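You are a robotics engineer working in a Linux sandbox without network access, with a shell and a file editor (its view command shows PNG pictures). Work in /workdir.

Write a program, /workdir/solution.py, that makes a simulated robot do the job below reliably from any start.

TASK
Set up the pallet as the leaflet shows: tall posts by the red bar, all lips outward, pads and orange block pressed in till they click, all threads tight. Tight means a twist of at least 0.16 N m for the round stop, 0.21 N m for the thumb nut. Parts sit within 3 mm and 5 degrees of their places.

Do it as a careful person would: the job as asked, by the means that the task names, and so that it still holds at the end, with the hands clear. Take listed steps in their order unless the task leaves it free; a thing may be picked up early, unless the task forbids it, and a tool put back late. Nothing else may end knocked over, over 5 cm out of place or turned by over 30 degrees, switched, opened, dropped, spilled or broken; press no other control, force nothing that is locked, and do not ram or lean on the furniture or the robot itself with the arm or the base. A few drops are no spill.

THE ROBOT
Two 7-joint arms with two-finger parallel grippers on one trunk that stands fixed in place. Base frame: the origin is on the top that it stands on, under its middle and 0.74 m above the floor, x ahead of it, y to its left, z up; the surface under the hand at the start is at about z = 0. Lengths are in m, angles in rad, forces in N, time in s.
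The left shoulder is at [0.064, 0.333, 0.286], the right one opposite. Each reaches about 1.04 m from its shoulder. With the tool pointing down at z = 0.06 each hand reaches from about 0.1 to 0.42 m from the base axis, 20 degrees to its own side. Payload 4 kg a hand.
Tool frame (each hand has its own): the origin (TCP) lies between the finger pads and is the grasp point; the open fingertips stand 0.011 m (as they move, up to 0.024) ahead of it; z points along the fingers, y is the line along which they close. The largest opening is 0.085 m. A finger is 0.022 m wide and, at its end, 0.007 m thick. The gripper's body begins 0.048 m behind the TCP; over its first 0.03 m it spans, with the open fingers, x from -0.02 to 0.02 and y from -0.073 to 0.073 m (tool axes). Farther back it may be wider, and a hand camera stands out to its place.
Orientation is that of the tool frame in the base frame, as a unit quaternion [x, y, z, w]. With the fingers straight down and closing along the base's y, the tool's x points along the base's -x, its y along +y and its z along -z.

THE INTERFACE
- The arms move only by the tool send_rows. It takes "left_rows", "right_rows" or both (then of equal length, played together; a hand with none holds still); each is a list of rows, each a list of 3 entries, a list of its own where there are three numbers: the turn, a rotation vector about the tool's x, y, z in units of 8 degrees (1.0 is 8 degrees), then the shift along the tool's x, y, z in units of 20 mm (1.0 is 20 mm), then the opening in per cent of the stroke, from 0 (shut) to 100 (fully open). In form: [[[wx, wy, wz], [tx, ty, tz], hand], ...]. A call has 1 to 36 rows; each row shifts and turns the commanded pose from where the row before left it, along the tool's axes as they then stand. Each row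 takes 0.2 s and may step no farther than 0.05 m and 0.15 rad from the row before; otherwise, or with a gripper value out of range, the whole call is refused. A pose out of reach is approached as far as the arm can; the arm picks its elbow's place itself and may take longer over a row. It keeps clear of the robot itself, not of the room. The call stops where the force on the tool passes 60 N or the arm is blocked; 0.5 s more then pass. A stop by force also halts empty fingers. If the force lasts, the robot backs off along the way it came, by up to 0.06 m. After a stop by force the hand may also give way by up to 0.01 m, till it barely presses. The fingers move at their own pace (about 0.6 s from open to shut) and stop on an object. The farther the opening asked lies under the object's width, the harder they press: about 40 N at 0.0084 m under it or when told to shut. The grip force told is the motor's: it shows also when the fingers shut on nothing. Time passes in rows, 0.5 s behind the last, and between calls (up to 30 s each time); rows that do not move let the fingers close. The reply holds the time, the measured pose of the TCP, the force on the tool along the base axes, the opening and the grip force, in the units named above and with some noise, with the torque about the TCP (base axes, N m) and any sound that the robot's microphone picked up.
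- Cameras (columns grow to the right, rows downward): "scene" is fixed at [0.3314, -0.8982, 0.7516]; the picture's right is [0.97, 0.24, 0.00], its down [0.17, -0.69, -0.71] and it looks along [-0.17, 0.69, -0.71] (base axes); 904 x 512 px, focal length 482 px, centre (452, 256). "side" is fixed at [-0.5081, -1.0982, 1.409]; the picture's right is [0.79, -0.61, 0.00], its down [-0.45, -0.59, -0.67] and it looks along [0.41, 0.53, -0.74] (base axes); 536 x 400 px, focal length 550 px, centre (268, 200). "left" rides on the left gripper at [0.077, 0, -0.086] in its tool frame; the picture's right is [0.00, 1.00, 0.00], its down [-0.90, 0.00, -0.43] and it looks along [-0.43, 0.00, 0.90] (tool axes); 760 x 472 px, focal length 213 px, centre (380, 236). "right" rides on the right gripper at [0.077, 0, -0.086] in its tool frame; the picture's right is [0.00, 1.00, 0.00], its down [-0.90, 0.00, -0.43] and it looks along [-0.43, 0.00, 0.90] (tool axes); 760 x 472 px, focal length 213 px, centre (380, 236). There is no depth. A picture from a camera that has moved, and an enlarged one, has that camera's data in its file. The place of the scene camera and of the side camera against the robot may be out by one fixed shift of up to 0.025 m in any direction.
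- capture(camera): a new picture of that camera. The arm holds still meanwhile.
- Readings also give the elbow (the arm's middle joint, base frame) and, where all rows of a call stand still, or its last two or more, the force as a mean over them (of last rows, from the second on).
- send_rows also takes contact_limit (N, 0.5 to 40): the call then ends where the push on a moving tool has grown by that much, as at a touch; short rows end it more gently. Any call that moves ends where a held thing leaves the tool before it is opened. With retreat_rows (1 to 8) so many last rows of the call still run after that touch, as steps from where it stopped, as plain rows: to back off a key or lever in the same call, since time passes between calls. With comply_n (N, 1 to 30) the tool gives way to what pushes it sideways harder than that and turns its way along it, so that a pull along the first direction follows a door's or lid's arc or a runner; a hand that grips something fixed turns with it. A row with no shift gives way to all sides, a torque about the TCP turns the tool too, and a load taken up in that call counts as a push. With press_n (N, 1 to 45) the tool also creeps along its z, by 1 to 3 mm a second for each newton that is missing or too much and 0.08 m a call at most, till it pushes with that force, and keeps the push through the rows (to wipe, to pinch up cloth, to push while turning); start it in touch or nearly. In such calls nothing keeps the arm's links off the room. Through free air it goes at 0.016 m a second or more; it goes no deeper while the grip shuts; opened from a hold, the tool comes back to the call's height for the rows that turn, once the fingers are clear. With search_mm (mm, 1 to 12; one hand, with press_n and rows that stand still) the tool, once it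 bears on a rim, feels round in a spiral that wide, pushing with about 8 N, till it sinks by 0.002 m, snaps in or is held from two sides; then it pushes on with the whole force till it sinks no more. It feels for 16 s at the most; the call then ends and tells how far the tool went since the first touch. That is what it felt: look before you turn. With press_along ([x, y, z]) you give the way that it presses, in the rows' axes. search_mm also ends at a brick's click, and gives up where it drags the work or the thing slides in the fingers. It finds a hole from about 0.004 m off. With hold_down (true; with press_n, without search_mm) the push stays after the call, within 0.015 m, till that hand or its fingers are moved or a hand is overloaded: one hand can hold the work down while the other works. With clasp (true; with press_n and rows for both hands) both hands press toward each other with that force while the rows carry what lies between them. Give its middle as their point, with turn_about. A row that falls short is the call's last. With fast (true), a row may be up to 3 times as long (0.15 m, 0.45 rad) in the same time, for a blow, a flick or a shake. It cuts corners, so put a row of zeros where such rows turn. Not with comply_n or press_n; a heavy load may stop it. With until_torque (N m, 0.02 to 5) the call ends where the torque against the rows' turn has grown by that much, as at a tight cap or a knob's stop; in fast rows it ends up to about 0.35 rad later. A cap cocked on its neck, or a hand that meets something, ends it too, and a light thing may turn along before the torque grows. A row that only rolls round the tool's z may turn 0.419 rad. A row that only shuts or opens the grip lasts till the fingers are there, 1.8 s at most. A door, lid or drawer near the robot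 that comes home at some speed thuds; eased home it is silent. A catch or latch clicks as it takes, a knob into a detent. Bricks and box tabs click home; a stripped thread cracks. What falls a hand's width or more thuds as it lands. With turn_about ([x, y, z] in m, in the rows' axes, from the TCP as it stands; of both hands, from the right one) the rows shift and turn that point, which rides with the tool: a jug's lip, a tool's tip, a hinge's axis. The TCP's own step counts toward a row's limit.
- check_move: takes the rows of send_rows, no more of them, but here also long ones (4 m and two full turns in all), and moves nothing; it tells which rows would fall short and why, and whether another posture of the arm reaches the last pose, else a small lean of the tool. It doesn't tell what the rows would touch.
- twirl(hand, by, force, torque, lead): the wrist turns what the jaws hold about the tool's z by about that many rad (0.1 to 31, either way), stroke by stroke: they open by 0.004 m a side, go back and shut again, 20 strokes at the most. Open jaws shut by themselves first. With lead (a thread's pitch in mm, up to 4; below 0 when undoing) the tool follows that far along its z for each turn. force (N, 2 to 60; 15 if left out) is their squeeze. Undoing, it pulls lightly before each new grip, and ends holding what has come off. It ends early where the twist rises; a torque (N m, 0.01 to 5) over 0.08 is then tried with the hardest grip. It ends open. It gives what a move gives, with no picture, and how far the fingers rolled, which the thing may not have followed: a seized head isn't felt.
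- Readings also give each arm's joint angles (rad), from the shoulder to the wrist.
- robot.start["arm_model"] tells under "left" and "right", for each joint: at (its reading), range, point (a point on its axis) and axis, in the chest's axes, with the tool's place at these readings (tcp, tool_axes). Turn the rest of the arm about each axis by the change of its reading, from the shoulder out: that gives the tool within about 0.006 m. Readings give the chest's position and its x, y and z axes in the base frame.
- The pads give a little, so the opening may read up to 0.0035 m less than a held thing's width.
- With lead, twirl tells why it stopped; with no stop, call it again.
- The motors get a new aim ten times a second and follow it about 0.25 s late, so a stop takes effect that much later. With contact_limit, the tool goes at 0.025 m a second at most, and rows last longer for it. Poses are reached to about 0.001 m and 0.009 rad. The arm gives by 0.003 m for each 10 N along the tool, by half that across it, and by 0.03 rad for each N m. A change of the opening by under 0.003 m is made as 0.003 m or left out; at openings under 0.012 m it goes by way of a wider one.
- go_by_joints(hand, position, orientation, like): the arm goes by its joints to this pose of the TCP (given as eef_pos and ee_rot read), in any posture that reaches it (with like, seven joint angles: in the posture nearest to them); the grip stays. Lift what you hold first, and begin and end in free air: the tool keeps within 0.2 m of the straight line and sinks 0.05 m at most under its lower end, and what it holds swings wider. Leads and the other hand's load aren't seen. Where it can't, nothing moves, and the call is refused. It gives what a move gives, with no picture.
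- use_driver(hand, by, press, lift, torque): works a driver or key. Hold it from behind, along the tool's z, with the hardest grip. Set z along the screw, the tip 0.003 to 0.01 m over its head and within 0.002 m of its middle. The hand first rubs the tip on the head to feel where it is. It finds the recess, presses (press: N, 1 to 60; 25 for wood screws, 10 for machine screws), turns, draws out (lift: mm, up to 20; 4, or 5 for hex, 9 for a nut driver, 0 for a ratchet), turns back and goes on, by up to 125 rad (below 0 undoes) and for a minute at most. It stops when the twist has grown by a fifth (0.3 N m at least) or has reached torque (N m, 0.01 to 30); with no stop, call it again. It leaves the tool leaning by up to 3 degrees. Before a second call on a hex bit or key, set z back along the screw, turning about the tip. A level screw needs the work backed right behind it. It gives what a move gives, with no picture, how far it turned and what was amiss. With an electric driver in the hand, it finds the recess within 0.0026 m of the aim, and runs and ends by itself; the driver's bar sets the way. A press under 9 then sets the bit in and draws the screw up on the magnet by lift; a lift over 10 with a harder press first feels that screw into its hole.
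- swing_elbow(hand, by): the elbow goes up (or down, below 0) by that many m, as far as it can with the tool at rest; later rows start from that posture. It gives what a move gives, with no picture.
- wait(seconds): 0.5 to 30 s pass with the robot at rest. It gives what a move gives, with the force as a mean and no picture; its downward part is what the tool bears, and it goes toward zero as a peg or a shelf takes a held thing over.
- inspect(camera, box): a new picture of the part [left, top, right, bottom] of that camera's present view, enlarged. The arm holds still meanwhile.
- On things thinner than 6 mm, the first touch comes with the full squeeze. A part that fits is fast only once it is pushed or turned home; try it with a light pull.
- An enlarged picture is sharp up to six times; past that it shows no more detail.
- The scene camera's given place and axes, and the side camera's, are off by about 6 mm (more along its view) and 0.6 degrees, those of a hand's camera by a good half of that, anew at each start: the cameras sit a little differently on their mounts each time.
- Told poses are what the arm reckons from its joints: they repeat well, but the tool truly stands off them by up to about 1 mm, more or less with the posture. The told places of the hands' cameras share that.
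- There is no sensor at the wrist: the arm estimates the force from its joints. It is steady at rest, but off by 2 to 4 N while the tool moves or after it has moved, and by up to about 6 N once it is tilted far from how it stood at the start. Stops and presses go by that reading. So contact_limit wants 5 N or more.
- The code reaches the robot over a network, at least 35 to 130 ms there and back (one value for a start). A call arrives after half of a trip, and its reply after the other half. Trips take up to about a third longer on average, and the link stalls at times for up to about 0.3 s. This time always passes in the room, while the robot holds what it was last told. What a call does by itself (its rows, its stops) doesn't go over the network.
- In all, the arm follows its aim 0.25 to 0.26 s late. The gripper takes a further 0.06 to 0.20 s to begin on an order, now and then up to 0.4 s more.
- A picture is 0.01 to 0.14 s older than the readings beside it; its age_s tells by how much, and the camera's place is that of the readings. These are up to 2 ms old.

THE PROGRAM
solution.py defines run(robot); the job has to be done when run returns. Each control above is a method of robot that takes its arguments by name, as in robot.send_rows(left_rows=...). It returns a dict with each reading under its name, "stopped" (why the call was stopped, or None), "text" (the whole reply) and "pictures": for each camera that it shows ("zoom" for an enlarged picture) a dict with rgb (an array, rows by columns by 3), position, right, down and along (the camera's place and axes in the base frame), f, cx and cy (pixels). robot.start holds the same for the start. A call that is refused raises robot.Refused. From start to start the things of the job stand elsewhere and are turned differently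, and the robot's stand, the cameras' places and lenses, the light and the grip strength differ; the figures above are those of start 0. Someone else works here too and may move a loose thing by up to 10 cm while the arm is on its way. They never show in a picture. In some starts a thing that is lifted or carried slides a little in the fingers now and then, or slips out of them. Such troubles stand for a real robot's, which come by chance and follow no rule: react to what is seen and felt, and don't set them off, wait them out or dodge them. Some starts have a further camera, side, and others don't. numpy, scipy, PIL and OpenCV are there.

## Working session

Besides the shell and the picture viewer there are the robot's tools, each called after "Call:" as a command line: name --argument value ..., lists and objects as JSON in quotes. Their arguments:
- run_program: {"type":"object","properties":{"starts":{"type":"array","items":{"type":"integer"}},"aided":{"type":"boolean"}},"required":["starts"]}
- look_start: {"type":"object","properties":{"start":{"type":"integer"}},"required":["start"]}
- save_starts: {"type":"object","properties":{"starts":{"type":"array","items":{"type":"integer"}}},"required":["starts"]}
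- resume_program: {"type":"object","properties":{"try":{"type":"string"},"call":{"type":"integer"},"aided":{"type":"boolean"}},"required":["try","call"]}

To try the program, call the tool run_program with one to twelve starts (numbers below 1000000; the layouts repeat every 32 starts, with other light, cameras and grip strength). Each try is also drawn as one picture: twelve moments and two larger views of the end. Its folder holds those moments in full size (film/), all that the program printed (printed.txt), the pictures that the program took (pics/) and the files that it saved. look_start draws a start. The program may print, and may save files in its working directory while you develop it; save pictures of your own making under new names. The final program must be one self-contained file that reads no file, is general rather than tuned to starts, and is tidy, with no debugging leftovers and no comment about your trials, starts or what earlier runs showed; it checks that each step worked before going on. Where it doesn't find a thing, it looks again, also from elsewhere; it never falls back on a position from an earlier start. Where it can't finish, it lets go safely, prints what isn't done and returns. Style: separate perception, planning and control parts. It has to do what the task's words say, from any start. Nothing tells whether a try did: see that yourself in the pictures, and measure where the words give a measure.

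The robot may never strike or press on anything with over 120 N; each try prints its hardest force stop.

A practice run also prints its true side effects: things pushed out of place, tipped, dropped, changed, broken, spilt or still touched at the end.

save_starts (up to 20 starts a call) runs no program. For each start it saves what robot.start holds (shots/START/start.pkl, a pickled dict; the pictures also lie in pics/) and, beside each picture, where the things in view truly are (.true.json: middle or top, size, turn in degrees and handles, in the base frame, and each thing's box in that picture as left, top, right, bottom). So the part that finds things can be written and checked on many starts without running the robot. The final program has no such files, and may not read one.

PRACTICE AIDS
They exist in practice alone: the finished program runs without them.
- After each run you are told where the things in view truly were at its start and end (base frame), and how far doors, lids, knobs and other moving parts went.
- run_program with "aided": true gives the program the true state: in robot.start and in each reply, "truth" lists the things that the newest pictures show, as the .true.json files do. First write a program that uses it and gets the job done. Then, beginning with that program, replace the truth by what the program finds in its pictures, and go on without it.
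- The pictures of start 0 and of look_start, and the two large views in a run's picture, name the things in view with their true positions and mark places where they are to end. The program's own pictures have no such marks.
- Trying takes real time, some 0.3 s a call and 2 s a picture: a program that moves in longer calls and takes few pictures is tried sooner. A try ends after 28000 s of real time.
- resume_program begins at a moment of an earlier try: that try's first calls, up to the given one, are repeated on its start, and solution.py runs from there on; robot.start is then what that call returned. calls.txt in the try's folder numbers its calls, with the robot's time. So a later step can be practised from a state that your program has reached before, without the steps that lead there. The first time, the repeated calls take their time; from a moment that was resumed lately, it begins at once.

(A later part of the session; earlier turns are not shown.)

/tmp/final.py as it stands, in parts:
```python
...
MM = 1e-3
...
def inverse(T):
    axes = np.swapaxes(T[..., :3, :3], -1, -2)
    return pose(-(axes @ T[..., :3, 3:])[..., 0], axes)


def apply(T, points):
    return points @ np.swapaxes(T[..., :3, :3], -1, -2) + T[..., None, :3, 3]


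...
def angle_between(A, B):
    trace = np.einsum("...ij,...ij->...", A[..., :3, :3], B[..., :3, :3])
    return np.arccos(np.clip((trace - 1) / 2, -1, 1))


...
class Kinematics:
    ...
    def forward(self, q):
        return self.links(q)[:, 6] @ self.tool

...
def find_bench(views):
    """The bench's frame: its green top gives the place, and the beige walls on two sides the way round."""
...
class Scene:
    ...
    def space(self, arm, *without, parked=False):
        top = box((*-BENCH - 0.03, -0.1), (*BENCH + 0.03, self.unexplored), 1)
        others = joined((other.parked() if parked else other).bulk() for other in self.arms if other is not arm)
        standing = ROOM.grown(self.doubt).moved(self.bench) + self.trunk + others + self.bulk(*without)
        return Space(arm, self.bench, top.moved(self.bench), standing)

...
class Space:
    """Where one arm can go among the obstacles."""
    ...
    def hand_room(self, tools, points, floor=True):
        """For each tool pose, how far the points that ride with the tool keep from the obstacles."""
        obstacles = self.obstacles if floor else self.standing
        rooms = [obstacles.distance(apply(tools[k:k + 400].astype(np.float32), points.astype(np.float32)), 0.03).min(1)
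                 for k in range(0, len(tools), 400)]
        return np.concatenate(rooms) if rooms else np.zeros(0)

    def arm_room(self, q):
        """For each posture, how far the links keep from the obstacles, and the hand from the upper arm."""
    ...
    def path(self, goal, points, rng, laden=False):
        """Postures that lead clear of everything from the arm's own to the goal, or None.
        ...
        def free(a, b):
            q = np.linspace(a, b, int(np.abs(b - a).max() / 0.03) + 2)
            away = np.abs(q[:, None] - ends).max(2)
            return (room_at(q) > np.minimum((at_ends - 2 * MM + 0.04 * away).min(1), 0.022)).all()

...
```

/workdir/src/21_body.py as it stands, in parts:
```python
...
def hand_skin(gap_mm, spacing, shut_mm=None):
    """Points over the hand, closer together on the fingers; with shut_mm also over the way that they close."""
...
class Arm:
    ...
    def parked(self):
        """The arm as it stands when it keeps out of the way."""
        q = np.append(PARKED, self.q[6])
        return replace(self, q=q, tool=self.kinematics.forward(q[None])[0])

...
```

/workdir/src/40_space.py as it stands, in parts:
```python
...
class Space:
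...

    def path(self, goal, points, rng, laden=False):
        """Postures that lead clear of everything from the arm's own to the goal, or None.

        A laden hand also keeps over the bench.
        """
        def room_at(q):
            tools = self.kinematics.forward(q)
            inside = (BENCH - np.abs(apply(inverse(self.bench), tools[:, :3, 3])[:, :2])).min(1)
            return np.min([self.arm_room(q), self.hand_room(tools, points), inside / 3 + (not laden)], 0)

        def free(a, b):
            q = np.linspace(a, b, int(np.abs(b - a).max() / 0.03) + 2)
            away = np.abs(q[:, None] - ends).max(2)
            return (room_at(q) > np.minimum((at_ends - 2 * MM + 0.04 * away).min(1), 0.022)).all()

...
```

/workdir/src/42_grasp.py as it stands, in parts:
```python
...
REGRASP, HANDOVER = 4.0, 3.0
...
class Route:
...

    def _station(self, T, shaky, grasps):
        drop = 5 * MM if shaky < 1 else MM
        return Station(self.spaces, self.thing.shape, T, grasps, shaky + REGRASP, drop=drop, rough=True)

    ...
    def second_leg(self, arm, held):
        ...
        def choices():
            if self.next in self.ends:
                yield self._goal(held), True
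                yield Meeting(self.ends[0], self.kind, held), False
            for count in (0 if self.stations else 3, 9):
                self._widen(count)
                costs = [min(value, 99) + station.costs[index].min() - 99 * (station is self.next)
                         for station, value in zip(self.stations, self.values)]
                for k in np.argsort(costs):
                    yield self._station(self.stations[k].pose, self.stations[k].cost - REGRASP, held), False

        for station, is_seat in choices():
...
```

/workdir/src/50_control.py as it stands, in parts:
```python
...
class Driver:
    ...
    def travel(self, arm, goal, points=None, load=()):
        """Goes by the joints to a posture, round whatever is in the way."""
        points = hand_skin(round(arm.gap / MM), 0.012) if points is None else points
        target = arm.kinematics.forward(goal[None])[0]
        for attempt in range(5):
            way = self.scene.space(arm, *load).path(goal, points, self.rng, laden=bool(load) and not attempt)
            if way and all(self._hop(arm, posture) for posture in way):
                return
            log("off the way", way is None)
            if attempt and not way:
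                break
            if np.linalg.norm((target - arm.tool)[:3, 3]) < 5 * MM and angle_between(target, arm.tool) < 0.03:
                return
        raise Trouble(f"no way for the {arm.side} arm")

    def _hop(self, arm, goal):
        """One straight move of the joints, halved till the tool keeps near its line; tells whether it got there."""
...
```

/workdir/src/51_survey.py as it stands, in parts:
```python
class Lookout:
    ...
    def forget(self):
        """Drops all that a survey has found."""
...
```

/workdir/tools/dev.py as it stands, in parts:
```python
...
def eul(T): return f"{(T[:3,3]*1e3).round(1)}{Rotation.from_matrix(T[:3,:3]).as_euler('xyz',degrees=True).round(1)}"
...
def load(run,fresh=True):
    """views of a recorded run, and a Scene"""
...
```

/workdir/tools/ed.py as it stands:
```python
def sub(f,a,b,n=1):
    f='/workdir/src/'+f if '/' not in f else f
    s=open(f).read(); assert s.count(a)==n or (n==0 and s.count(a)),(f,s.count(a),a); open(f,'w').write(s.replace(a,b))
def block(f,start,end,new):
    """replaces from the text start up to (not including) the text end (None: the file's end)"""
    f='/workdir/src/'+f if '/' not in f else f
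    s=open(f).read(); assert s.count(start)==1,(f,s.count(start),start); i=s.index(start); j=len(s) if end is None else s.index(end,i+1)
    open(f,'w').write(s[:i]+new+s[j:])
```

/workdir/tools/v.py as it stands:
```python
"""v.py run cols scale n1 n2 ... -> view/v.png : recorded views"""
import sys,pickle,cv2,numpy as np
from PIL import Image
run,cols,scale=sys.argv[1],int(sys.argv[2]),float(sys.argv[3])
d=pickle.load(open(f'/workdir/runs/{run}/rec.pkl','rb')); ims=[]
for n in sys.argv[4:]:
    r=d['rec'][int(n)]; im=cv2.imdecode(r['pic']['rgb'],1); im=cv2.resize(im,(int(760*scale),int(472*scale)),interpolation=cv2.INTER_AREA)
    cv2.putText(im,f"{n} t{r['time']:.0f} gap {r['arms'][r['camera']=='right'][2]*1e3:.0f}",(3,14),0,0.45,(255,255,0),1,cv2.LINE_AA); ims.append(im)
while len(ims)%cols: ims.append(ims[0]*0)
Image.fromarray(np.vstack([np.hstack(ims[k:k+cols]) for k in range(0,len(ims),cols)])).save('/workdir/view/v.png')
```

```bash
cd /workdir && export PYTHONPATH=$PYTHONPATH:tools OMP_NUM_THREADS=1 && cat tools/dev.py && cat src/21_body.py && cat > /tmp/stuck.py <<'EOF'
exec(open('/workdir/tools/dev.py').read())
def log(*a): pass
views,sc,d=load('040_start75',False)
sc.forget()
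sc.bench=find_bench(views[:len(d['start'].get('pictures',[]))] or [v for v in views if v.time==0])
print(eul(sc.bench), eul(d['bench']))
L,R=sc.arms
L.q=np.array([1.31,0.82,0.02,0.82,0.12,0.78,0.07]); L.tool=L.kinematics.forward(L.q[None])[0]; L.gap=0.085
R.q=np.array([-0.03,-0.2,-0.02,1.5,-0.02,0.6,-2.35]); R.tool=R.kinematics.forward(R.q[None])[0]; R.gap=0.085
sp=sc.space(L); pts=hand_skin(85,0.012)
print(eul(L.tool), sp.arm_room(L.q[None]), sp.hand_room(L.tool[None],pts))
print('in bench',apply(inverse(sc.bench),L.tool[None,:3,3]))
for j in range(7):
    for s in (-0.3,-0.1,0.1,0.3):
        q=L.q.copy(); q[j]+=s; T=L.kinematics.forward(q[None])
        print(j,s,(sp.arm_room(q[None])*1e3).round(),(sp.hand_room(T,pts)*1e3).round(),end=' | ')
    print()
import time
for seed in range(4):
    t=time.time(); w=sp.path(L.parked().q,pts,np.random.default_rng(seed)); print(w is not None and len(w), time.time()-t)
EOF
python3 /tmp/stuck.py
```

```text
import glob,os,sys,pickle,time
sys.path.insert(0,'/workdir/tools')
from mont import mont
for _f in sorted(glob.glob('/workdir/src/*.py')): exec(compile(open(_f).read(),_f,'exec'))
np.set_printoptions(precision=3,suppress=True,linewidth=170)
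def overlay(shape,T,view,reach=1*MM,img=None,crop=False):
    im=view.rgb.copy() if img is None else img
    e=find_edges(shape,T,view,reach)
    px=view.project(apply(T,e.points))[0]
    for p,w,o in zip(px,e.weights,e.misfit(T)[0]):
        c=(0,255,0) if w>0.1 and abs(o)<0.5*MM else (255,255,0) if w>0.1 else (255,0,255)
        cv2.circle(im,tuple(np.round(p*16).astype(int).tolist()),12,c,-1,cv2.LINE_AA,4)
    return im
def wire(im,view,solids,col=(255,0,0)):
    for c in solids.corners():
        px,d=view.project(c)
        if (d>0.01).all(): cv2.polylines(im,[cv2.convexHull(np.round(px*8).astype(np.int32))],True,col,1,cv2.LINE_AA,3)
    return im
def start(s): return pickle.load(open(f'/workdir/shots/{s}/start.pkl','rb'))
def eul(T): return f"{(T[:3,3]*1e3).round(1)}{Rotation.from_matrix(T[:3,:3]).as_euler('xyz',degrees=True).round(1)}"
def log(*a): print(*a)
def load(run,fresh=True):
    """views of a recorded run, and a Scene"""
    d=pickle.load(open(glob.glob(f'/workdir/runs/{run}/rec.pkl')[0],'rb')); st=d['start']
    arms=[Arm(h,Kinematics(st['arm_model'][h],np.array(st['chest position']))) for h in SIDES]
    mounts={}; views=[]
    for k,r in enumerate(d['rec']):
        p=dict(r['pic']); p['rgb']=cv2.imdecode(p['rgb'],1)
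        m=mounts.setdefault(r['camera'],Mount())
        if not fresh: m.error=r['mount']
        v=View(p,m,Solids(*r['screens'])); v.camera=r['camera']; v.number=k; v.time=r['time']; v.arms=r['arms']; views.append(v)
    for a,(q,t,g) in zip(arms,d['rec'][-1]['arms']): a.q,a.tool,a.gap=q,t,g
    return views,Scene(arms),d
def things_of(d): return [Thing(k,(SHAPES[k] if k in SHAPES else LARGE[k][0]),T,s) for k,T,s in d['things']]
def crop(im,view,T,shape,size=300,m=1.25):
    c,dep=view.project(apply(T,shape.middle[None])); r=shape.radius*m*view.f/dep[0]
    M=np.array([[size/2/r,0,size/2-c[0,0]*size/2/r],[0,size/2/r,size/2-c[0,1]*size/2/r]])
    out=cv2.warpAffine(im,M,(size,size),flags=cv2.INTER_CUBIC); return out,M
def show(shape,T,view,size=300,gain=1.0,dots=True):
    out,M=crop(np.clip(view.rgb*gain,0,255).astype(np.uint8),view,T,shape,size)
    if dots:
        e=find_edges(shape,T,view,1*MM); px=view.project(apply(T,e.points))[0]@M[:,:2].T+M[:,2]
        for p,w,o in zip(px,e.weights,e.misfit(T)[0]):
            cv2.circle(out,tuple(np.round(p*16).astype(int).tolist()),14,(0,255,0) if w>0.1 and abs(o)<0.5*MM else (255,255,0) if w>0.1 else (255,0,255),-1,cv2.LINE_AA,4)
    return out


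STROKE = 0.085
DOWN = np.diag([-1.0, 1, -1])
PARKED = np.array([0, -0.2, 0, 1.5, 0, 0.6])
CAMERA = pose((0.0768, 0, -0.0862), frame((-0.4305, 0, 0.9026), (-0.9026, 0, -0.4305)))


def fingertip(gap):
    """How far the fingertips stand ahead of the TCP."""
    return np.sqrt(0.0575 ** 2 - (gap / 2 - 0.0057) ** 2) - 0.033


def fingers(gap):
    g, tip = gap / 2 / MM, fingertip(gap) / MM
    knuckle = (0, 61, -62 - 0.6 * g)
    one = (box((-11, g, tip - 38), (11, g + 7.5, tip)) + box((-9, g + 7, tip - 45), (9, g + 13.5, tip - 6))
           + beam((0, g + 11, tip - 22), (0, g + 26, tip - 54), X, 13, 6)
           + beam((0, g + 25.5, tip - 45), knuckle, X, 14, 8)
           + beam((0, g + 7.5, tip - 39), (0, 13.2, -77.5), X, 19.5, 6))
    return one + one.moved(turn(Z, np.pi))


PALM = box((-13, -25, -62), (13, 25, -49)) + box((-18, -42, -100), (18, 42, -62))
WRIST = (rod((0, 0, -225), (0, 0, -100), 39) + box((-55, -20, -121), (-30, 20, -81))
         + beam((35, 0, -122), (70, 0, -106), Y, 6, 6) + beam((67, 0, -105), (95, 0, -92), Y, 17, 12)
         + box((30, -46, -165), (83, 46, -140)))


def hand(gap):
    return fingers(gap) + PALM + WRIST


@functools.cache
def hand_skin(gap_mm, spacing, shut_mm=None):
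    """Points over the hand, closer together on the fingers; with shut_mm also over the way that they close."""
    parts = fingers(gap_mm * MM)
    pads, rest = parts[[0, 1, 5, 6]], parts[[2, 3, 4, 7, 8, 9]] + (PALM + WRIST).grown(3 * MM)
    points = [pads.skin(spacing), rest.skin(2.2 * spacing)]
    if shut_mm:
        points.append(fingers(shut_mm * MM)[[0, 5]].skin(spacing))
    return np.concatenate(points)


@dataclass(eq=False)
class Arm:
    """The state of one arm, as last read."""
    side: str
    kinematics: Kinematics
    q: np.ndarray = None
    tool: np.ndarray = None
    gap: float = STROKE
    force: np.ndarray = None

    def parked(self):
        """The arm as it stands when it keeps out of the way."""
        q = np.append(PARKED, self.q[6])
        return replace(self, q=q, tool=self.kinematics.forward(q[None])[0])

    def links(self):
        (_, shoulder, _, elbow, _, wrist, _), tool = (stack[0] for stack in self.kinematics.joints(self.q[None]))
        return (rod(shoulder, elbow, 0.055, 1) + rod(elbow, wrist, 0.05, 1)
                + rod(wrist, apply(tool, -0.22 * Z[None])[0], 0.048, 1))

    def bulk(self):
        """The arm as an obstacle."""
        joints = self.kinematics.joints(self.q[None])[0][0, [3, 5]]
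        return (self.links() + joined(rod(joint - 0.055 * Z, joint + 0.055 * Z, 0.06, 1) for joint in joints)
                + box((-55, -76, -225), (98, 76, 25)).moved(self.tool))


def trunk_solids(shoulders):
    """What stands fixed: the camera mast between the arms, and each arm's foot."""
    solids = (rod((0, 0, 0), (0, 0, 100), 44) + box((-112, -30, 88), (80, 30, 128))
              + rod((0, 0, 120), (-168, 0, 745), 20) + box((-190, -90, 740), (-65, 90, 915)))
    for shoulder in shoulders:
        foot = rod((0, 0, 0), (0, 0, 290), 49) + box((-62, -28, 0), (0, 28, 125))
        solids += foot.moved(pose(shoulder * (1, 1, 0)))
    return solids
[ 335.6 -211.3    0. ][0.  0.  1.5] [ 326.9 -201.4   -0. ][-0.   0.   0.1]
[ 307.1 -458.5  320.4][-166.5  -40.   -86.6] [0.06] [0.026]
in bench [[-0.035 -0.246  0.32 ]]
0 -0.3 [60.] [26.] | 0 -0.1 [60.] [26.] | 0 0.1 [54.] [26.] | 0 0.3 [-72.] [-50.] | 
1 -0.3 [20.] [-5.] | 1 -0.1 [60.] [30.] | 1 0.1 [60.] [-56.] | 1 0.3 [-47.] [-185.] | 
2 -0.3 [30.] [30.] | 2 -0.1 [60.] [30.] | 2 0.1 [60.] [26.] | 2 0.3 [60.] [30.] | 
3 -0.3 [32.] [30.] | 3 -0.1 [60.] [30.] | 3 0.1 [60.] [-24.] | 3 0.3 [57.] [-114.] | 
4 -0.3 [60.] [30.] | 4 -0.1 [60.] [29.] | 4 0.1 [60.] [26.] | 4 0.3 [60.] [30.] | 
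5 -0.3 [60.] [30.] | 5 -0.1 [60.] [30.] | 5 0.1 [60.] [7.] | 5 0.3 [60.] [-22.] | 
6 -0.3 [60.] [30.] | 6 -0.1 [60.] [29.] | 6 0.1 [60.] [23.] | 6 0.3 [60.] [18.] | 
False 2.95243763923645
False 2.951212167739868
False 2.8984572887420654
False 2.8916256427764893
```

```bash
cd /workdir && export PYTHONPATH=$PYTHONPATH:tools OMP_NUM_THREADS=1 && cat >> /tmp/stuck.py <<'EOF'
def grow(tree, aim, free, steps):
    node = min(tree, key=lambda item: np.abs(item[0] - aim).sum())
    for _ in range(steps):
        far = np.abs(aim - node[0]).max()
        if node[0] is aim: break
        ahead = [aim if far < stride else node[0] + (aim - node[0]) * stride / far for stride in (0.5, 0.15)]
        q = next((q for q in ahead if free(node[0], q)), None)
        if q is None: break
        node = (q, node); tree.append(node)
    return node
Space._grow=staticmethod(grow)
for seed in range(8):
    t=time.time(); w=sp.path(L.parked().q,pts,np.random.default_rng(seed)); print(w is not None and len(w), time.time()-t)
EOF
python3 /tmp/stuck.py | tail -8; grep -c "off the way True" runs/0[34]*/log.txt | grep -v ":0"
```

```text
False 4.858142852783203
False 4.8352696895599365
False 4.687165260314941
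False 4.638633966445923
False 4.572088241577148
False 4.6441919803619385
False 4.694551944732666
False 4.579185962677002
runs/031_start8/log.txt:1
runs/033_start52/log.txt:1
runs/040_start73/log.txt:1
runs/040_start75/log.txt:12
```

```bash
cd /workdir && export PYTHONPATH=$PYTHONPATH:tools OMP_NUM_THREADS=1 && head -12 /tmp/stuck.py | grep -v "^for\|^    " > /tmp/stuck2.py && cat >> /tmp/stuck2.py <<'EOF'
def prof(a,b,n=16):
    q=np.linspace(a,b,n); T=L.kinematics.forward(q)
    print((sp.arm_room(q)*1e3).round()); print((sp.hand_room(T,pts)*1e3).round()); print((T[:,:3,3]*1e3).round().T)
prof(L.q,np.array([0.9,0.28,-0.09,1.23,-0.02,1.69,2.5]))
prof(L.q,np.array([1.23,0.51,0.,0.89,-0.02,1.77,1.32]))
prof(np.array([1.23,0.51,0.,0.89,-0.02,1.77,1.32]),L.parked().q)
prof(L.parked().q,L.parked().q+0.3)
print([ (v.time,v.arms[1][0].round(2)) for v in views[:14]])
EOF
python3 /tmp/stuck2.py
```

```text
[ 335.6 -211.3    0. ][0.  0.  1.5] [ 326.9 -201.4   -0. ][-0.   0.   0.1]
[ 307.1 -458.5  320.4][-166.5  -40.   -86.6] [0.06] [0.026]
in bench [[-0.035 -0.246  0.32 ]]
[60. 60. 60. 60. 60. 60. 60. 60. 60. 60. 60. 60. 60. 60. 60. 60.]
[26. 26. 26. 29. 30. 30. 30. 30. 30. 30. 30. 30. 30. 30. 30. 30.]
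[[ 307.  318.  327.  333.  338.  341.  343.  342.  340.  336.  331.  324.  315.  306.  295.  283.]
 [-458. -431. -403. -374. -345. -315. -285. -254. -224. -194. -163. -133. -103.  -73.  -44.  -15.]
 [ 320.  323.  327.  330.  334.  339.  343.  348.  354.  359.  365.  372.  379.  386.  393.  401.]]
[60. 60. 60. 60. 60. 60. 60. 60. 57. 54. 52. 52. 54. 57. 60. 60.]
[26. 26. 26. 28. 30. 30. 30. 30. 30. 30. 30. 30. 30. 30. 30. 30.]
[[ 307.  306.  303.  300.  296.  292.  287.  282.  276.  269.  262.  255.  247.  239.  231.  222.]
 [-458. -440. -422. -403. -384. -364. -344. -323. -302. -281. -260. -238. -216. -194. -172. -150.]
 [ 320.  322.  323.  325.  328.  331.  335.  340.  345.  350.  356.  363.  371.  379.  388.  397.]]
[60. 60. 60. 60. 60. 59. 50. 42. 35. 29. 25. 20. 15. 13. 14. 19.]
[30. 30. 30. 30. 30. 30. 30. 30. 30. 30. 30. 30. 30. 30. 30. 24.]
[[ 222.  265.  307.  348.  387.  425.  459.  491.  519.  542.  560.  574.  582.  584.  581.  572.]
 [-150. -142. -130. -114.  -94.  -69.  -40.   -7.   29.   68.  109.  152.  197.  241.  286.  329.]
 [ 397.  409.  422.  436.  452.  469.  487.  506.  526.  547.  569.  591.  613.  636.  659.  682.]]
[19. 18. 17. 16. 16. 16. 17. 17. 18. 20. 22. 22. 23. 25. 26. 27.]
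[ 24.  19.  15.  11.   7.   4.   0.  -3. -12. -29. -29. -21. -19. -22. -26. -29.]
[[572. 577. 581. 583. 584. 583. 581. 577. 573. 567. 560. 552. 543. 532. 522. 510.]
 [329. 333. 338. 342. 347. 351. 355. 359. 364. 368. 373. 377. 382. 387. 392. 398.]
 [682. 654. 626. 599. 572. 545. 519. 494. 469. 445. 422. 401. 380. 360. 342. 325.]]
[(0.0, array([-0.56,  0.39,  0.2 ,  1.44, -0.08,  1.32, -2.38])), (0.0, array([-0.56,  0.39,  0.2 ,  1.44, -0.08,  1.32, -2.38])), (0.0, array([-0.56,  0.39,  0.2 ,  1.44, -0.08,  1.32, -2.38])), (0.0, array([-0.56,  0.39,  0.2 ,  1.44, -0.08,  1.32, -2.38])), (11.2, array([-0.03, -0.2 , -0.02,  1.5 , -0.02,  0.6 , -2.36])), (11.2, array([-0.03, -0.2 , -0.02,  1.5 , -0.02,  0.6 , -2.36])), (11.2, array([-0.03, -0.2 , -0.02,  1.5 , -0.02,  0.6 , -2.36])), (11.2, array([-0.03, -0.2 , -0.02,  1.5 , -0.02,  0.6 , -2.36])), (14.6, array([-0.03, -0.2 , -0.02,  1.5 , -0.02,  0.6 , -2.36])), (14.6, array([-0.03, -0.2 , -0.02,  1.5 , -0.02,  0.6 , -2.36])), (14.6, array([-0.03, -0.2 , -0.02,  1.5 , -0.02,  0.6 , -2.36])), (14.6, array([-0.03, -0.2 , -0.02,  1.5 , -0.02,  0.6 , -2.36])), (23.8, array([-0.03, -0.2 , -0.02,  1.5 , -0.02,  0.6 , -2.36])), (23.8, array([-0.03, -0.2 , -0.02,  1.5 , -0.02,  0.6 , -2.36]))]
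```

```bash
cd /workdir && export PYTHONPATH=$PYTHONPATH:tools OMP_NUM_THREADS=1 && python3 - <<'EOF'
from ed import *
sub('40_space.py','''    def path(self, goal, points, rng, laden=False):
        """Postures that lead clear of everything from the arm's own to the goal, or None.

        A laden hand also keeps over the bench.
        """
''','''    def path(self, goal, points, rng, laden):
        """Postures that lead clear of everything from the arm's own to the goal, or None.

        If it can, the arm keeps well clear, and a laden hand keeps over the bench.
        """
        return (self._search(goal, points, rng, 0.022, laden) or self._search(goal, points, rng, 0.022, False)
                or self._search(goal, points, rng, 0.012, False))

    def _search(self, goal, points, rng, margin, laden):
''')
sub('40_space.py',".min(1), 0.022)).all()",".min(1), margin)).all()")
sub('50_control.py','''        for attempt in range(5):
            way = self.scene.space(arm, *load).path(goal, points, self.rng, laden=bool(load) and not attempt)
            if way and all(self._hop(arm, posture) for posture in way):
                return
            log("off the way", way is None)
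            if attempt and not way:
                break
            if np.linalg.norm((target - arm.tool)[:3, 3]) < 5 * MM and angle_between(target, arm.tool) < 0.03:
                return
''','''        for _ in range(5):
            way = self.scene.space(arm, *load).path(goal, points, self.rng, laden=bool(load))
            if way and all(self._hop(arm, posture) for posture in way):
                return
            log("off the way", way is None)
            if np.linalg.norm((target - arm.tool)[:3, 3]) < 5 * MM and angle_between(target, arm.tool) < 0.03:
                return
            if not way:
                break
''')
sub('42_grasp.py','''    def _station(self, T, shaky, grasps):
        drop = 5 * MM if shaky < 1 else MM
''','''    def _station(self, T, shaky, grasps, spare=0.0):
        drop = (5 * MM if shaky < 1 else MM) + spare
''')
sub('42_grasp.py','''                for k in np.argsort(costs):
                    yield self._station(self.stations[k].pose, self.stations[k].cost - REGRASP, held), False
''','''                for spare, k in itertools.product((0, 2.5 * MM), np.argsort(costs)):
                    yield self._station(self.stations[k].pose, self.stations[k].cost - REGRASP, held, spare), False
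''')
EOF
grep -n "\.path(" src/*.py; sed -i 's/sp.path(L.parked().q,pts,np.random.default_rng(seed))/sp.path(L.parked().q,pts,np.random.default_rng(seed),False)/' /tmp/stuck.py; head -21 /tmp/stuck.py > /tmp/stuck3.py; python3 /tmp/stuck3.py | tail -4; sed -n 341,356p runs/040_start81/log.txt | grep -v " from \| hop " | cut -c1-180;  sed -n 380,393p runs/040_start73/log.txt | grep -v " from \| hop " | cut -c1-180; sed -n 530,541p runs/040_start73/log.txt | grep -v " from \| hop " | cut -c1-180
```

```text
src/50_control.py:129:            way = self.scene.space(arm, *load).path(goal, points, self.rng, laden=bool(load))
1084s/621   firm 0.87 0.2 slid 0.88 [-0.  -0.3 -1. ]
1084s/621 in hand 0.87 127 [ 0.2  0.4 -0.  -2.7 -0.5 -7.1] 35.1
1084s/622 locate deck 0.88 128 [ 0.9 -2.5  0.7 -0.3 -0.8  0.9]
1087s/624 in hand 0.86 129 [-0.  -0.1  0.  -0.6 -0.2 -1.5] 35.1
1087s/624 locate deck 0.88 129 [ 0.2 -0.   0.5 -0.5 -0.5 -0.5]
1091s/626 press 7 {} off [ 0.5 -0.3  6.1] [ 1.55 -1.45  1.35]  None
1093s/627 press 7 {} off [ 0.4 -0.2  6.1] [ 2.72 -1.54  5.83]  None
1099s/630 locate deck 0.8 130 [-0.2  0.3  0.6 -0.4 -0.8  0.6]
1099s/630 on seat stop 0.16 130 [-0.  -0.   9.3 -0.7  1.1  1.5]
1099s/630 TROUBLE stop the stop is not where it was
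1309s/736 locate deck 0.95 131 [-0.1 -0.1  0.5  0.5  0.1  0.2]
1309s/736 on seat tall post 0.86 131 [-0.1 -0.  -0.6  0.8 -2.  -0.3]
1309s/736 ===== tall post
1309s/738 plan left [  50.9 -161.7   19. ][-90.   0. -45.] cost 8.1 grasp [ 0.  -7.4 32.8][-90. -90.   0.] 0.1 pick 0.0
1325s/743 TROUBLE tall post the tall post is not where it was
1563s/870 confirm short post 0.93 165 [-0.1 -0.2 -4.  -0.7 -1.3  4.5]
1563s/870 TROUBLE short post the short post has shifted
1563s/871 plan left Station cost 5.6 grasp [-6.8  0.  38.7][180.  30. 180.] 1.1 pick 3.6  File "/tmp/stuck3.py", line 21
    def grow(tree, aim, free, steps):
IndentationError: expected an indented block after function definition on line 21
```

```bash
cd /workdir && export PYTHONPATH=$PYTHONPATH:tools OMP_NUM_THREADS=1 && head -20 /tmp/stuck.py > /tmp/stuck3.py; python3 /tmp/stuck3.py | tail -4; sed -n 352,420p runs/040_start81/log.txt | grep -v " from \| hop \|there?" | cut -c1-180 | head -30; python3 tools/v.py 040_start81 3 0.55 128 129 130
```

```text
1 5.723260402679443
1 5.703503370285034
1 5.652609586715698
1 5.600473880767822
1099s/630 TROUBLE stop the stop is not where it was
1114s/639 spots [('cream', [336, -172, 50])]
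1127s/646    flips stop [0.93, 0.68, 0.68, 0.93]
1127s/646 found stop 0.93 [ 328.6 -143.6   43.5][90.  -9.1 12. ] [136, 137, 138]
1127s/647 plan right Station cost 2.8 grasp [  0.  -12.2  52.5][180. -45.  90.] 0.1 pick 1.1
1137s/652 confirm stop 0.87 140 [ 0.2  0.7 -1.  13.5 -5.8  0.6]
1141s/652 descent None [ 0.3 -0.7  0.8 -4.9  2.5 -0.5] [-0.3 -0.4  0.5]
1144s/654 gripped stop 34.7 [-0.41  0.17  0.8 ] 33.8
1148s/656 in hand 0.95 141 [  0.   -0.5   0.1  -1.7   6.1 -11.1] 34.7
1148s/657 refused  it found no way there; nothing moved right [-0.19  0.62  0.04  2.15 -0.82  1.04 -0.5 ] [ 0.1   0.63  0.01  1.87 -0.6   1.27  2.65] [ 340.8 -194.   121. ][171.4  
1160s/661 off the way False
1161s/662 in hand 0.94 142 [-0.  -0.2  0.  -1.8  0.7 -7.4] 34.7
1161s/663 locate deck 0.87 143 [-0.6  0.7  0.5 -0.  -0.7  0.4]
1164s/665 in hand 0.9 144 [ 0.5 -0.3  0.2  1.3  3.6  5.2] 34.7
1164s/665 locate deck 0.89 144 [-0.1  0.2  0.5 -0.1 -0.8 -0.4]
1169s/667 press 7 {} off [-0.  -0.2  5.9] [ 0.54 -0.12  0.67]  None
1171s/668 press 7 {} off [-0.  -0.2  5.9] [ 0.24 -0.88  6.06]  None
1176s/671 locate deck 0.88 145 [ 0.  -0.1  0.6 -0.2 -0.6  1. ]
1176s/671 on seat stop 0.95 145 [   -0.     -0.1     5.8    -0.      1.9 -2138.3]
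1184s/675 locate deck 0.89 146 [ 0.7 -0.3  0.5  0.4 -0.8 -0.2]
1184s/675 on seat stop 0.88 146 [-0.1  0.1  5.5  0.2  0.7 32.9]
1198s/680 twirl None 0.25 18 [-1.2  1.7 -0.7] 2.49 51.5 
1212s/686 twirl None 0.25 18 [-1.6  2.  -1.3] 2.5 51.5 
1225s/692 twirl None 0.25 18 [-1.3  1.7  1.4] 2.51 51.5 
1238s/697 twirl None 0.25 18 [-0.9  1.8 -1.3] 2.5 51.5 
1251s/703 twirl None 0.25 18 [-1.4  2.2  0.2] 2.5 51.5 
1265s/708 twirl None 0.25 18 [-0.8  1.8  0.1] 2.5 51.5 
1278s/714 twirl None 0.25 18 [-1.5  2.1 -0. ] 2.5 51.5 
1291s/720 twirl None 0.25 18 [-0.8  1.4 -0.5] 2.5 51.1 
```

View /workdir/view/v.png

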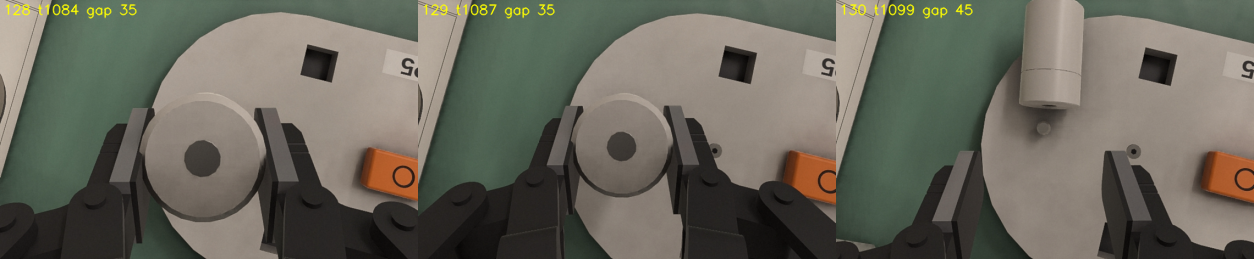

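```bash
cd /workdir && grep -n "on seat [a-z ]* 0\.[0-3]\|on seat [a-z ]* -" runs/0[234]*/log.txt | cut -c1-150; sed -n 318,351p runs/040_start81/log.txt | cut -c1-200; awk '$2>1080 && $2<1101' runs/040_start81/calls.txt
```

```text
runs/031_start8/log.txt:466:1018s/509 on seat nut 0.06 153 [   0.     0.     2.6   -0.2   -0.1 2721.5]
runs/037_start71/log.txt:187:306s/247 on seat block 0.17 88 [ 0.   0.   2.7 -0.4  0.1 -1.6]
runs/037_start71/log.txt:746:1830s/923 on seat pad 0.0 220 [   0.     0.     0.    -0.     0.  2879.8]
runs/040_start81/log.txt:351:1099s/630 on seat stop 0.16 130 [-0.  -0.   9.3 -0.7  1.1  1.5]
1045s/601 on seat nut 0.88 122 [  0.1   0.   -0.1   1.1   0.  153.5]
1045s/601 ===== stop
1045s/601 plan right Station cost 2.0 grasp [ 0.  -7.2 49.4][180. -30.  90.] 0.0 pick 1.1
1047s/602 from [ 1.52  0.53  0.02  1.54 -0.01  1.06 -1.25] to [ 0.76  0.17  0.01  1.52 -0.01  0.83 -1.25]
1050s/603 hop left dq 0.03 dp 0.7 [ 0. -0.  0.  0. -0. -0.  0.] None
1050s/603 from [ 0.78  0.17  0.04  1.52 -0.02  0.83 -1.24] to [ 0.   -0.2   0.    1.5   0.    0.6  -1.25]
1053s/604 hop left dq 0.01 dp 0.5 [-0.  0. -0. -0. -0. -0.  0.] None
1054s/604 from [ 0.   -0.2  -0.    1.5   0.01  0.6  -0.07] to [-0.4   0.1   0.04  1.65 -0.28  1.08 -0.29]
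1056s/605 hop right dq 0.0 dp 1.0 [-0. -0.  0.  0. -0. -0.  0.] None
1056s/605 from [-0.4   0.1   0.05  1.66 -0.28  1.08 -0.29] to [-0.79  0.4   0.09  1.8  -0.56  1.57 -0.5 ]
1058s/606 hop right dq 0.02 dp 0.7 [ 0. -0.  0.  0. -0.  0.  0.] None
1058s/606 from [-0.78  0.39  0.11  1.81 -0.57  1.58 -0.49] to [-0.83  0.79  0.05  1.97 -0.65  1.1  -0.18]
1060s/606 hop right dq 0.02 dp 0.5 [ 0.  0.  0. -0. -0.  0.  0.] None
1062s/608 confirm stop 0.9 124 [ -1.1  -0.5   0.6  -4.8 -24.6  -5.9]
1065s/609 descent None [-0.4 -0.6 -0.3 -1.2  2.9  2.3] [ 0.5 -0.6  1.8]
1068s/610 gripped stop 35.1 [ 0.9  -0.39  1.07] 33.7
1072s/612 in hand 0.91 125 [ -0.2  -0.3  -0.2 -10.7 -13.9 -20.8] 35.1
1072s/612 from [-0.77  0.68  0.05  2.07 -0.7   1.08 -0.22] to [ 0.12  0.6   0.01  1.98 -0.13  1.11 -1.41]
1076s/614 hop right dq 0.03 dp 0.5 [ 0.  0.  0. -0. -0.  0.  0.] None
1076s/614 from [ 0.14  0.6   0.04  1.98 -0.14  1.11 -1.4 ] to [ 1.    0.52 -0.02  1.89  0.45  1.13 -2.61]
1080s/618 hop right dq 0.01 dp 0.4 [ 0.  0.  0.  0. -0. -0.  0.] None
1082s/619   firm 0.78 0.9 slid 0.88 [  0.2   1.6 -10.6]
1082s/619 in hand 0.88 126 [ -6.6  -0.3   8.4   3.  -22.9  -0.6] 35.1
1082s/619 from [ 1.    0.52 -0.02  1.89  0.44  1.13 -2.6 ] to [ 1.01  0.52 -0.02  1.87  0.44  1.18 -2.6 ]
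1083s/619 hop right dq 0.0 dp 0.3 [ 0. -0.  0.  0. -0. -0.  0.] None
1084s/621   firm 0.87 0.2 slid 0.88 [-0.  -0.3 -1. ]
1084s/621 in hand 0.87 127 [ 0.2  0.4 -0.  -2.7 -0.5 -7.1] 35.1
1084s/622 locate deck 0.88 128 [ 0.9 -2.5  0.7 -0.3 -0.8  0.9]
1087s/624 in hand 0.86 129 [-0.  -0.1  0.  -0.6 -0.2 -1.5] 35.1
1087s/624 locate deck 0.88 129 [ 0.2 -0.   0.5 -0.5 -0.5 -0.5]
1091s/626 press 7 {} off [ 0.5 -0.3  6.1] [ 1.55 -1.45  1.35]  None
1093s/627 press 7 {} off [ 0.4 -0.2  6.1] [ 2.72 -1.54  5.83]  None
1099s/630 locate deck 0.8 130 [-0.2  0.3  0.6 -0.4 -0.8  0.6]
1099s/630 on seat stop 0.16 130 [-0.  -0.   9.3 -0.7  1.1  1.5]
445 1080.3 s go_by_joints
446 1081.5 s wait
447 1081.6 s inspect
448 1082.7 s go_by_joints
449 1083.8 s wait
450 1083.9 s inspect
451 1084.2 s inspect
452 1085.9 s send_rows
453 1087.0 s wait
454 1087.2 s inspect
455 1088.1 s send_rows
456 1088.9 s send_rows
457 1091.2 s send_rows
458 1093.4 s send_rows
459 1095.3 s send_rows
460 1096.4 s send_rows
461 1098.0 s send_rows
462 1099.1 s wait
463 1099.2 s inspect
```

```bash
cd /workdir && export PYTHONPATH=$PYTHONPATH:tools OMP_NUM_THREADS=1 && cat tools/final.py && python3 tools/final.py && wc -l solution.py && sed -n 1,120p solution.py && grep -n "#" solution.py | cut -c1-160 && grep -n "log(\|LAST\|eul(\|\.number\|traceback\|open(\|pickle\|print(" solution.py
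```

```text
"""final.py [out] : src/*.py without the log calls"""
import sys,glob,ast,re
s=''.join(open(f).read() for f in sorted(glob.glob('/workdir/src/*.py')))
L=s.splitlines(True); kill=set()
for n in ast.walk(ast.parse(s)):
    if isinstance(n,ast.Expr) and isinstance(n.value,ast.Call) and getattr(n.value.func,'id','')=='log':
        kill|=set(range(n.lineno-1,n.end_lineno))
        for c in ast.walk(n.value):
            if isinstance(c,ast.Attribute) and c.attr in('glide','send','press','grip','travel','picture','aim'): raise SystemExit(f'side effect in log, line {n.lineno}')
s=''.join(l for k,l in enumerate(L) if k not in kill); L=s.splitlines(True)
for n in ast.walk(ast.parse(s)):
    if isinstance(n,ast.ExceptHandler) and n.name and not any(isinstance(c,ast.Name) and c.id==n.name for b in n.body for c in ast.walk(b)):
        L[n.lineno-1]=L[n.lineno-1].replace(' as '+n.name,'')
s=''.join(L); tree=ast.parse(s)
out=sys.argv[1] if len(sys.argv)>1 else '/workdir/solution.py'
open(out,'w').write(s); print(len(L),'lines')
words=re.findall(r'[A-Za-z_]\w*',s)
from collections import Counter
C=Counter(words)
names=set()
for n in ast.walk(tree):
    if isinstance(n,(ast.FunctionDef,ast.ClassDef)): names.add(n.name)
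    if isinstance(n,ast.Name) and isinstance(n.ctx,ast.Store): names.add(n.id)
    if isinstance(n,ast.Attribute) and isinstance(n.ctx,ast.Store): names.add(n.attr)
    if isinstance(n,ast.alias): names.add(n.asname or n.name)
print('used once:',[n for n in names if C[n]==1])
for f in ast.walk(tree):
    if isinstance(f,ast.FunctionDef):
        st={c.id for c in ast.walk(f) if isinstance(c,ast.Name) and isinstance(c.ctx,ast.Store)}|{a.arg for a in f.args.args}
        ld={c.id for c in ast.walk(f) if isinstance(c,ast.Name) and isinstance(c.ctx,ast.Load)}
        if st-ld-{'_','self'}: print('unused in',f.name,st-ld-{'_','self'})
print('debug words:',[w for w in ('log','eul','LAST','number') if re.search(r'(?<![\w.])'+w+r'\b',s)])
print('long lines:',sum(len(l)>121 for l in L))
2703 lines
used once: ['__add__', '__len__', 'run']
unused in distances {'values'}
debug words: []
long lines: 0
2703 solution.py
"""Sets up the pallet as the leaflet shows.

Perception fits edge models of the bench, the deck, the trays and the parts to the hands' pictures.
Planning finds a grasp and a free way for each part, setting it down or handing it over where it has to be turned.
Control moves the arms, seats each part by feel, and checks every step before the next one.

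Lengths are in m unless they are marked as mm. Poses are 4 x 4 matrices in the base frame.
"""
import contextlib
import functools
import itertools
from dataclasses import dataclass, field, replace

import cv2
import numpy as np
from scipy.spatial import ConvexHull, cKDTree
from scipy.spatial.transform import Rotation

MM = 1e-3
X, Y, Z = np.eye(3)
SIDES = ("left", "right")


# =============================================================================
# Geometry
# =============================================================================

def unit(v):
    v = np.asarray(v, float)
    return v / np.maximum(np.linalg.norm(v, axis=-1, keepdims=True), 1e-12)


def rot(vector):
    return Rotation.from_rotvec(vector).as_matrix()


def pose(position=(0, 0, 0), axes=np.eye(3)):
    """A rigid transform (or a stack of them) as a 4 x 4 matrix."""
    position, axes = np.asarray(position, float), np.asarray(axes, float)
    T = np.zeros(np.broadcast_shapes(position.shape[:-1], axes.shape[:-2]) + (4, 4))
    T[..., :3, :3], T[..., :3, 3], T[..., 3, 3] = axes, position, 1
    return T


def turn(axis, angle):
    return pose(axes=rot(np.multiply.outer(angle, axis)))


def inverse(T):
    axes = np.swapaxes(T[..., :3, :3], -1, -2)
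    return pose(-(axes @ T[..., :3, 3:])[..., 0], axes)


def apply(T, points):
    return points @ np.swapaxes(T[..., :3, :3], -1, -2) + T[..., None, :3, 3]


def shifted(T, by):
    return pose(by) @ T


def angle_between(A, B):
    trace = np.einsum("...ij,...ij->...", A[..., :3, :3], B[..., :3, :3])
    return np.arccos(np.clip((trace - 1) / 2, -1, 1))


def between(A, B, share):
    """The poses on the straight way from A to B."""
    share = np.asarray(share, float)[..., None]
    return pose(A[:3, 3] + share * (B - A)[:3, 3],
                A[:3, :3] @ rot(share * Rotation.from_matrix(A[:3, :3].T @ B[:3, :3]).as_rotvec()))


def circle(count):
    return np.arange(count) * 2 * np.pi / count


def ramp(values, zero, one):
    return np.clip((values - zero) / (one - zero), 0, 1)


def frame(z, y):
    """Axes with the given z, and with y as near to the given one as can be."""
    z = unit(z)
    x = unit(np.cross(y, z))
    return np.stack(np.broadcast_arrays(x, np.cross(z, x), z), -1)


class Solids:
    """Boxes and cylinders (along their z), for distances and lines of sight."""

    def __init__(self, poses=(), halves=(), rounds=()):
        self.poses = np.array(poses, float).reshape(-1, 4, 4)
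        self.halves = np.array(halves, float).reshape(-1, 3)
        self.rounds = np.array(rounds, bool)

    def __len__(self):
        return len(self.halves)

    def __add__(self, other):
        return Solids(np.concatenate([self.poses, other.poses]), np.concatenate([self.halves, other.halves]),
                      np.concatenate([self.rounds, other.rounds]))

    def __getitem__(self, which):
        return Solids(self.poses[which], self.halves[which], self.rounds[which])

    def moved(self, T):
        return Solids(T @ self.poses, self.halves, self.rounds)

    def grown(self, by):
        return Solids(self.poses, self.halves + by, self.rounds)

    def _local(self, points):
        """Points (n, 3) in the frame of each solid, as (3, solids, n)."""
        back = inverse(self.poses).transpose(1, 0, 2)[:3].astype(np.float32)
        return (back[..., :3].reshape(-1, 3) @ points.T.astype(np.float32)).reshape(3, len(self), -1) + back[..., 3:]

    def distances(self, points):
        """Signed distance from each solid (rows) to each point (columns)."""
        x, y, z = np.abs(self._local(points))
24:# =============================================================================
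25:# Geometry
26:# =============================================================================
223:# =============================================================================
224:# What the things look like (drawn in mm)
225:# =============================================================================
370:# The bench's top, and what stands about it: x points to its back, y along it to the wall.
379:# The deck's top, and the holes, label and screws on it.
384:# The large things: their shape, the height of its origin, and the heights at which to look for it.
396:    pinches: list       # where fingers can press: closing axis, width, middle, half breadth, half height, cost
397:    rests: list         # how it can be set down: which way is then up, and how shaky that is
398:    top: tuple          # the middle of the face that is up when it is mounted
399:    entry: float        # how far above its seat it meets its hole or stud
400:    sunk: float         # how far above its seat it may stay under a light push
401:    fussy: float = 1.0  # how much a leaning hand is to be shunned when it is put in
404:    tight: float = 0.0  # the least twist that its thread has to bear, in N m
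405:    stem: float = 0.0   # the width of a pinch that leaves the rest of it free for the other hand
432:# =============================================================================
433:# The robot's body
434:# =============================================================================
600:# =============================================================================
601:# Perception
602:# =============================================================================
1223:# How far things may be from where they are thought to be, along and about the axes.
1281:# =============================================================================
1282:# Planning
1283:# =============================================================================
1867:# =============================================================================
1868:# Control
1869:# =============================================================================
2235:HARDEST = 60        # the hardest grip, in N
2236:RECOGNISED = 0.45   # the least score at which a held part counts as seen
2557:# =============================================================================
2558:# The job
2559:# =============================================================================
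2561:# The leaflet's steps: the kind of part and its seat on the deck (mm, and the turn that puts a lip outward).
646:        r, g, b = np.moveaxis(np.log(self.blurred(1) + 4), -1, 0)
1026:                            for image in (np.log(view.blurred(1).mean(2) + 20), plain, beyond))
2702:            print(f"Stopped: {trouble}.")
2703:    print(f"Not mounted: {', '.join(job.todo())}." if job.todo() else "The pallet is set up.")
```

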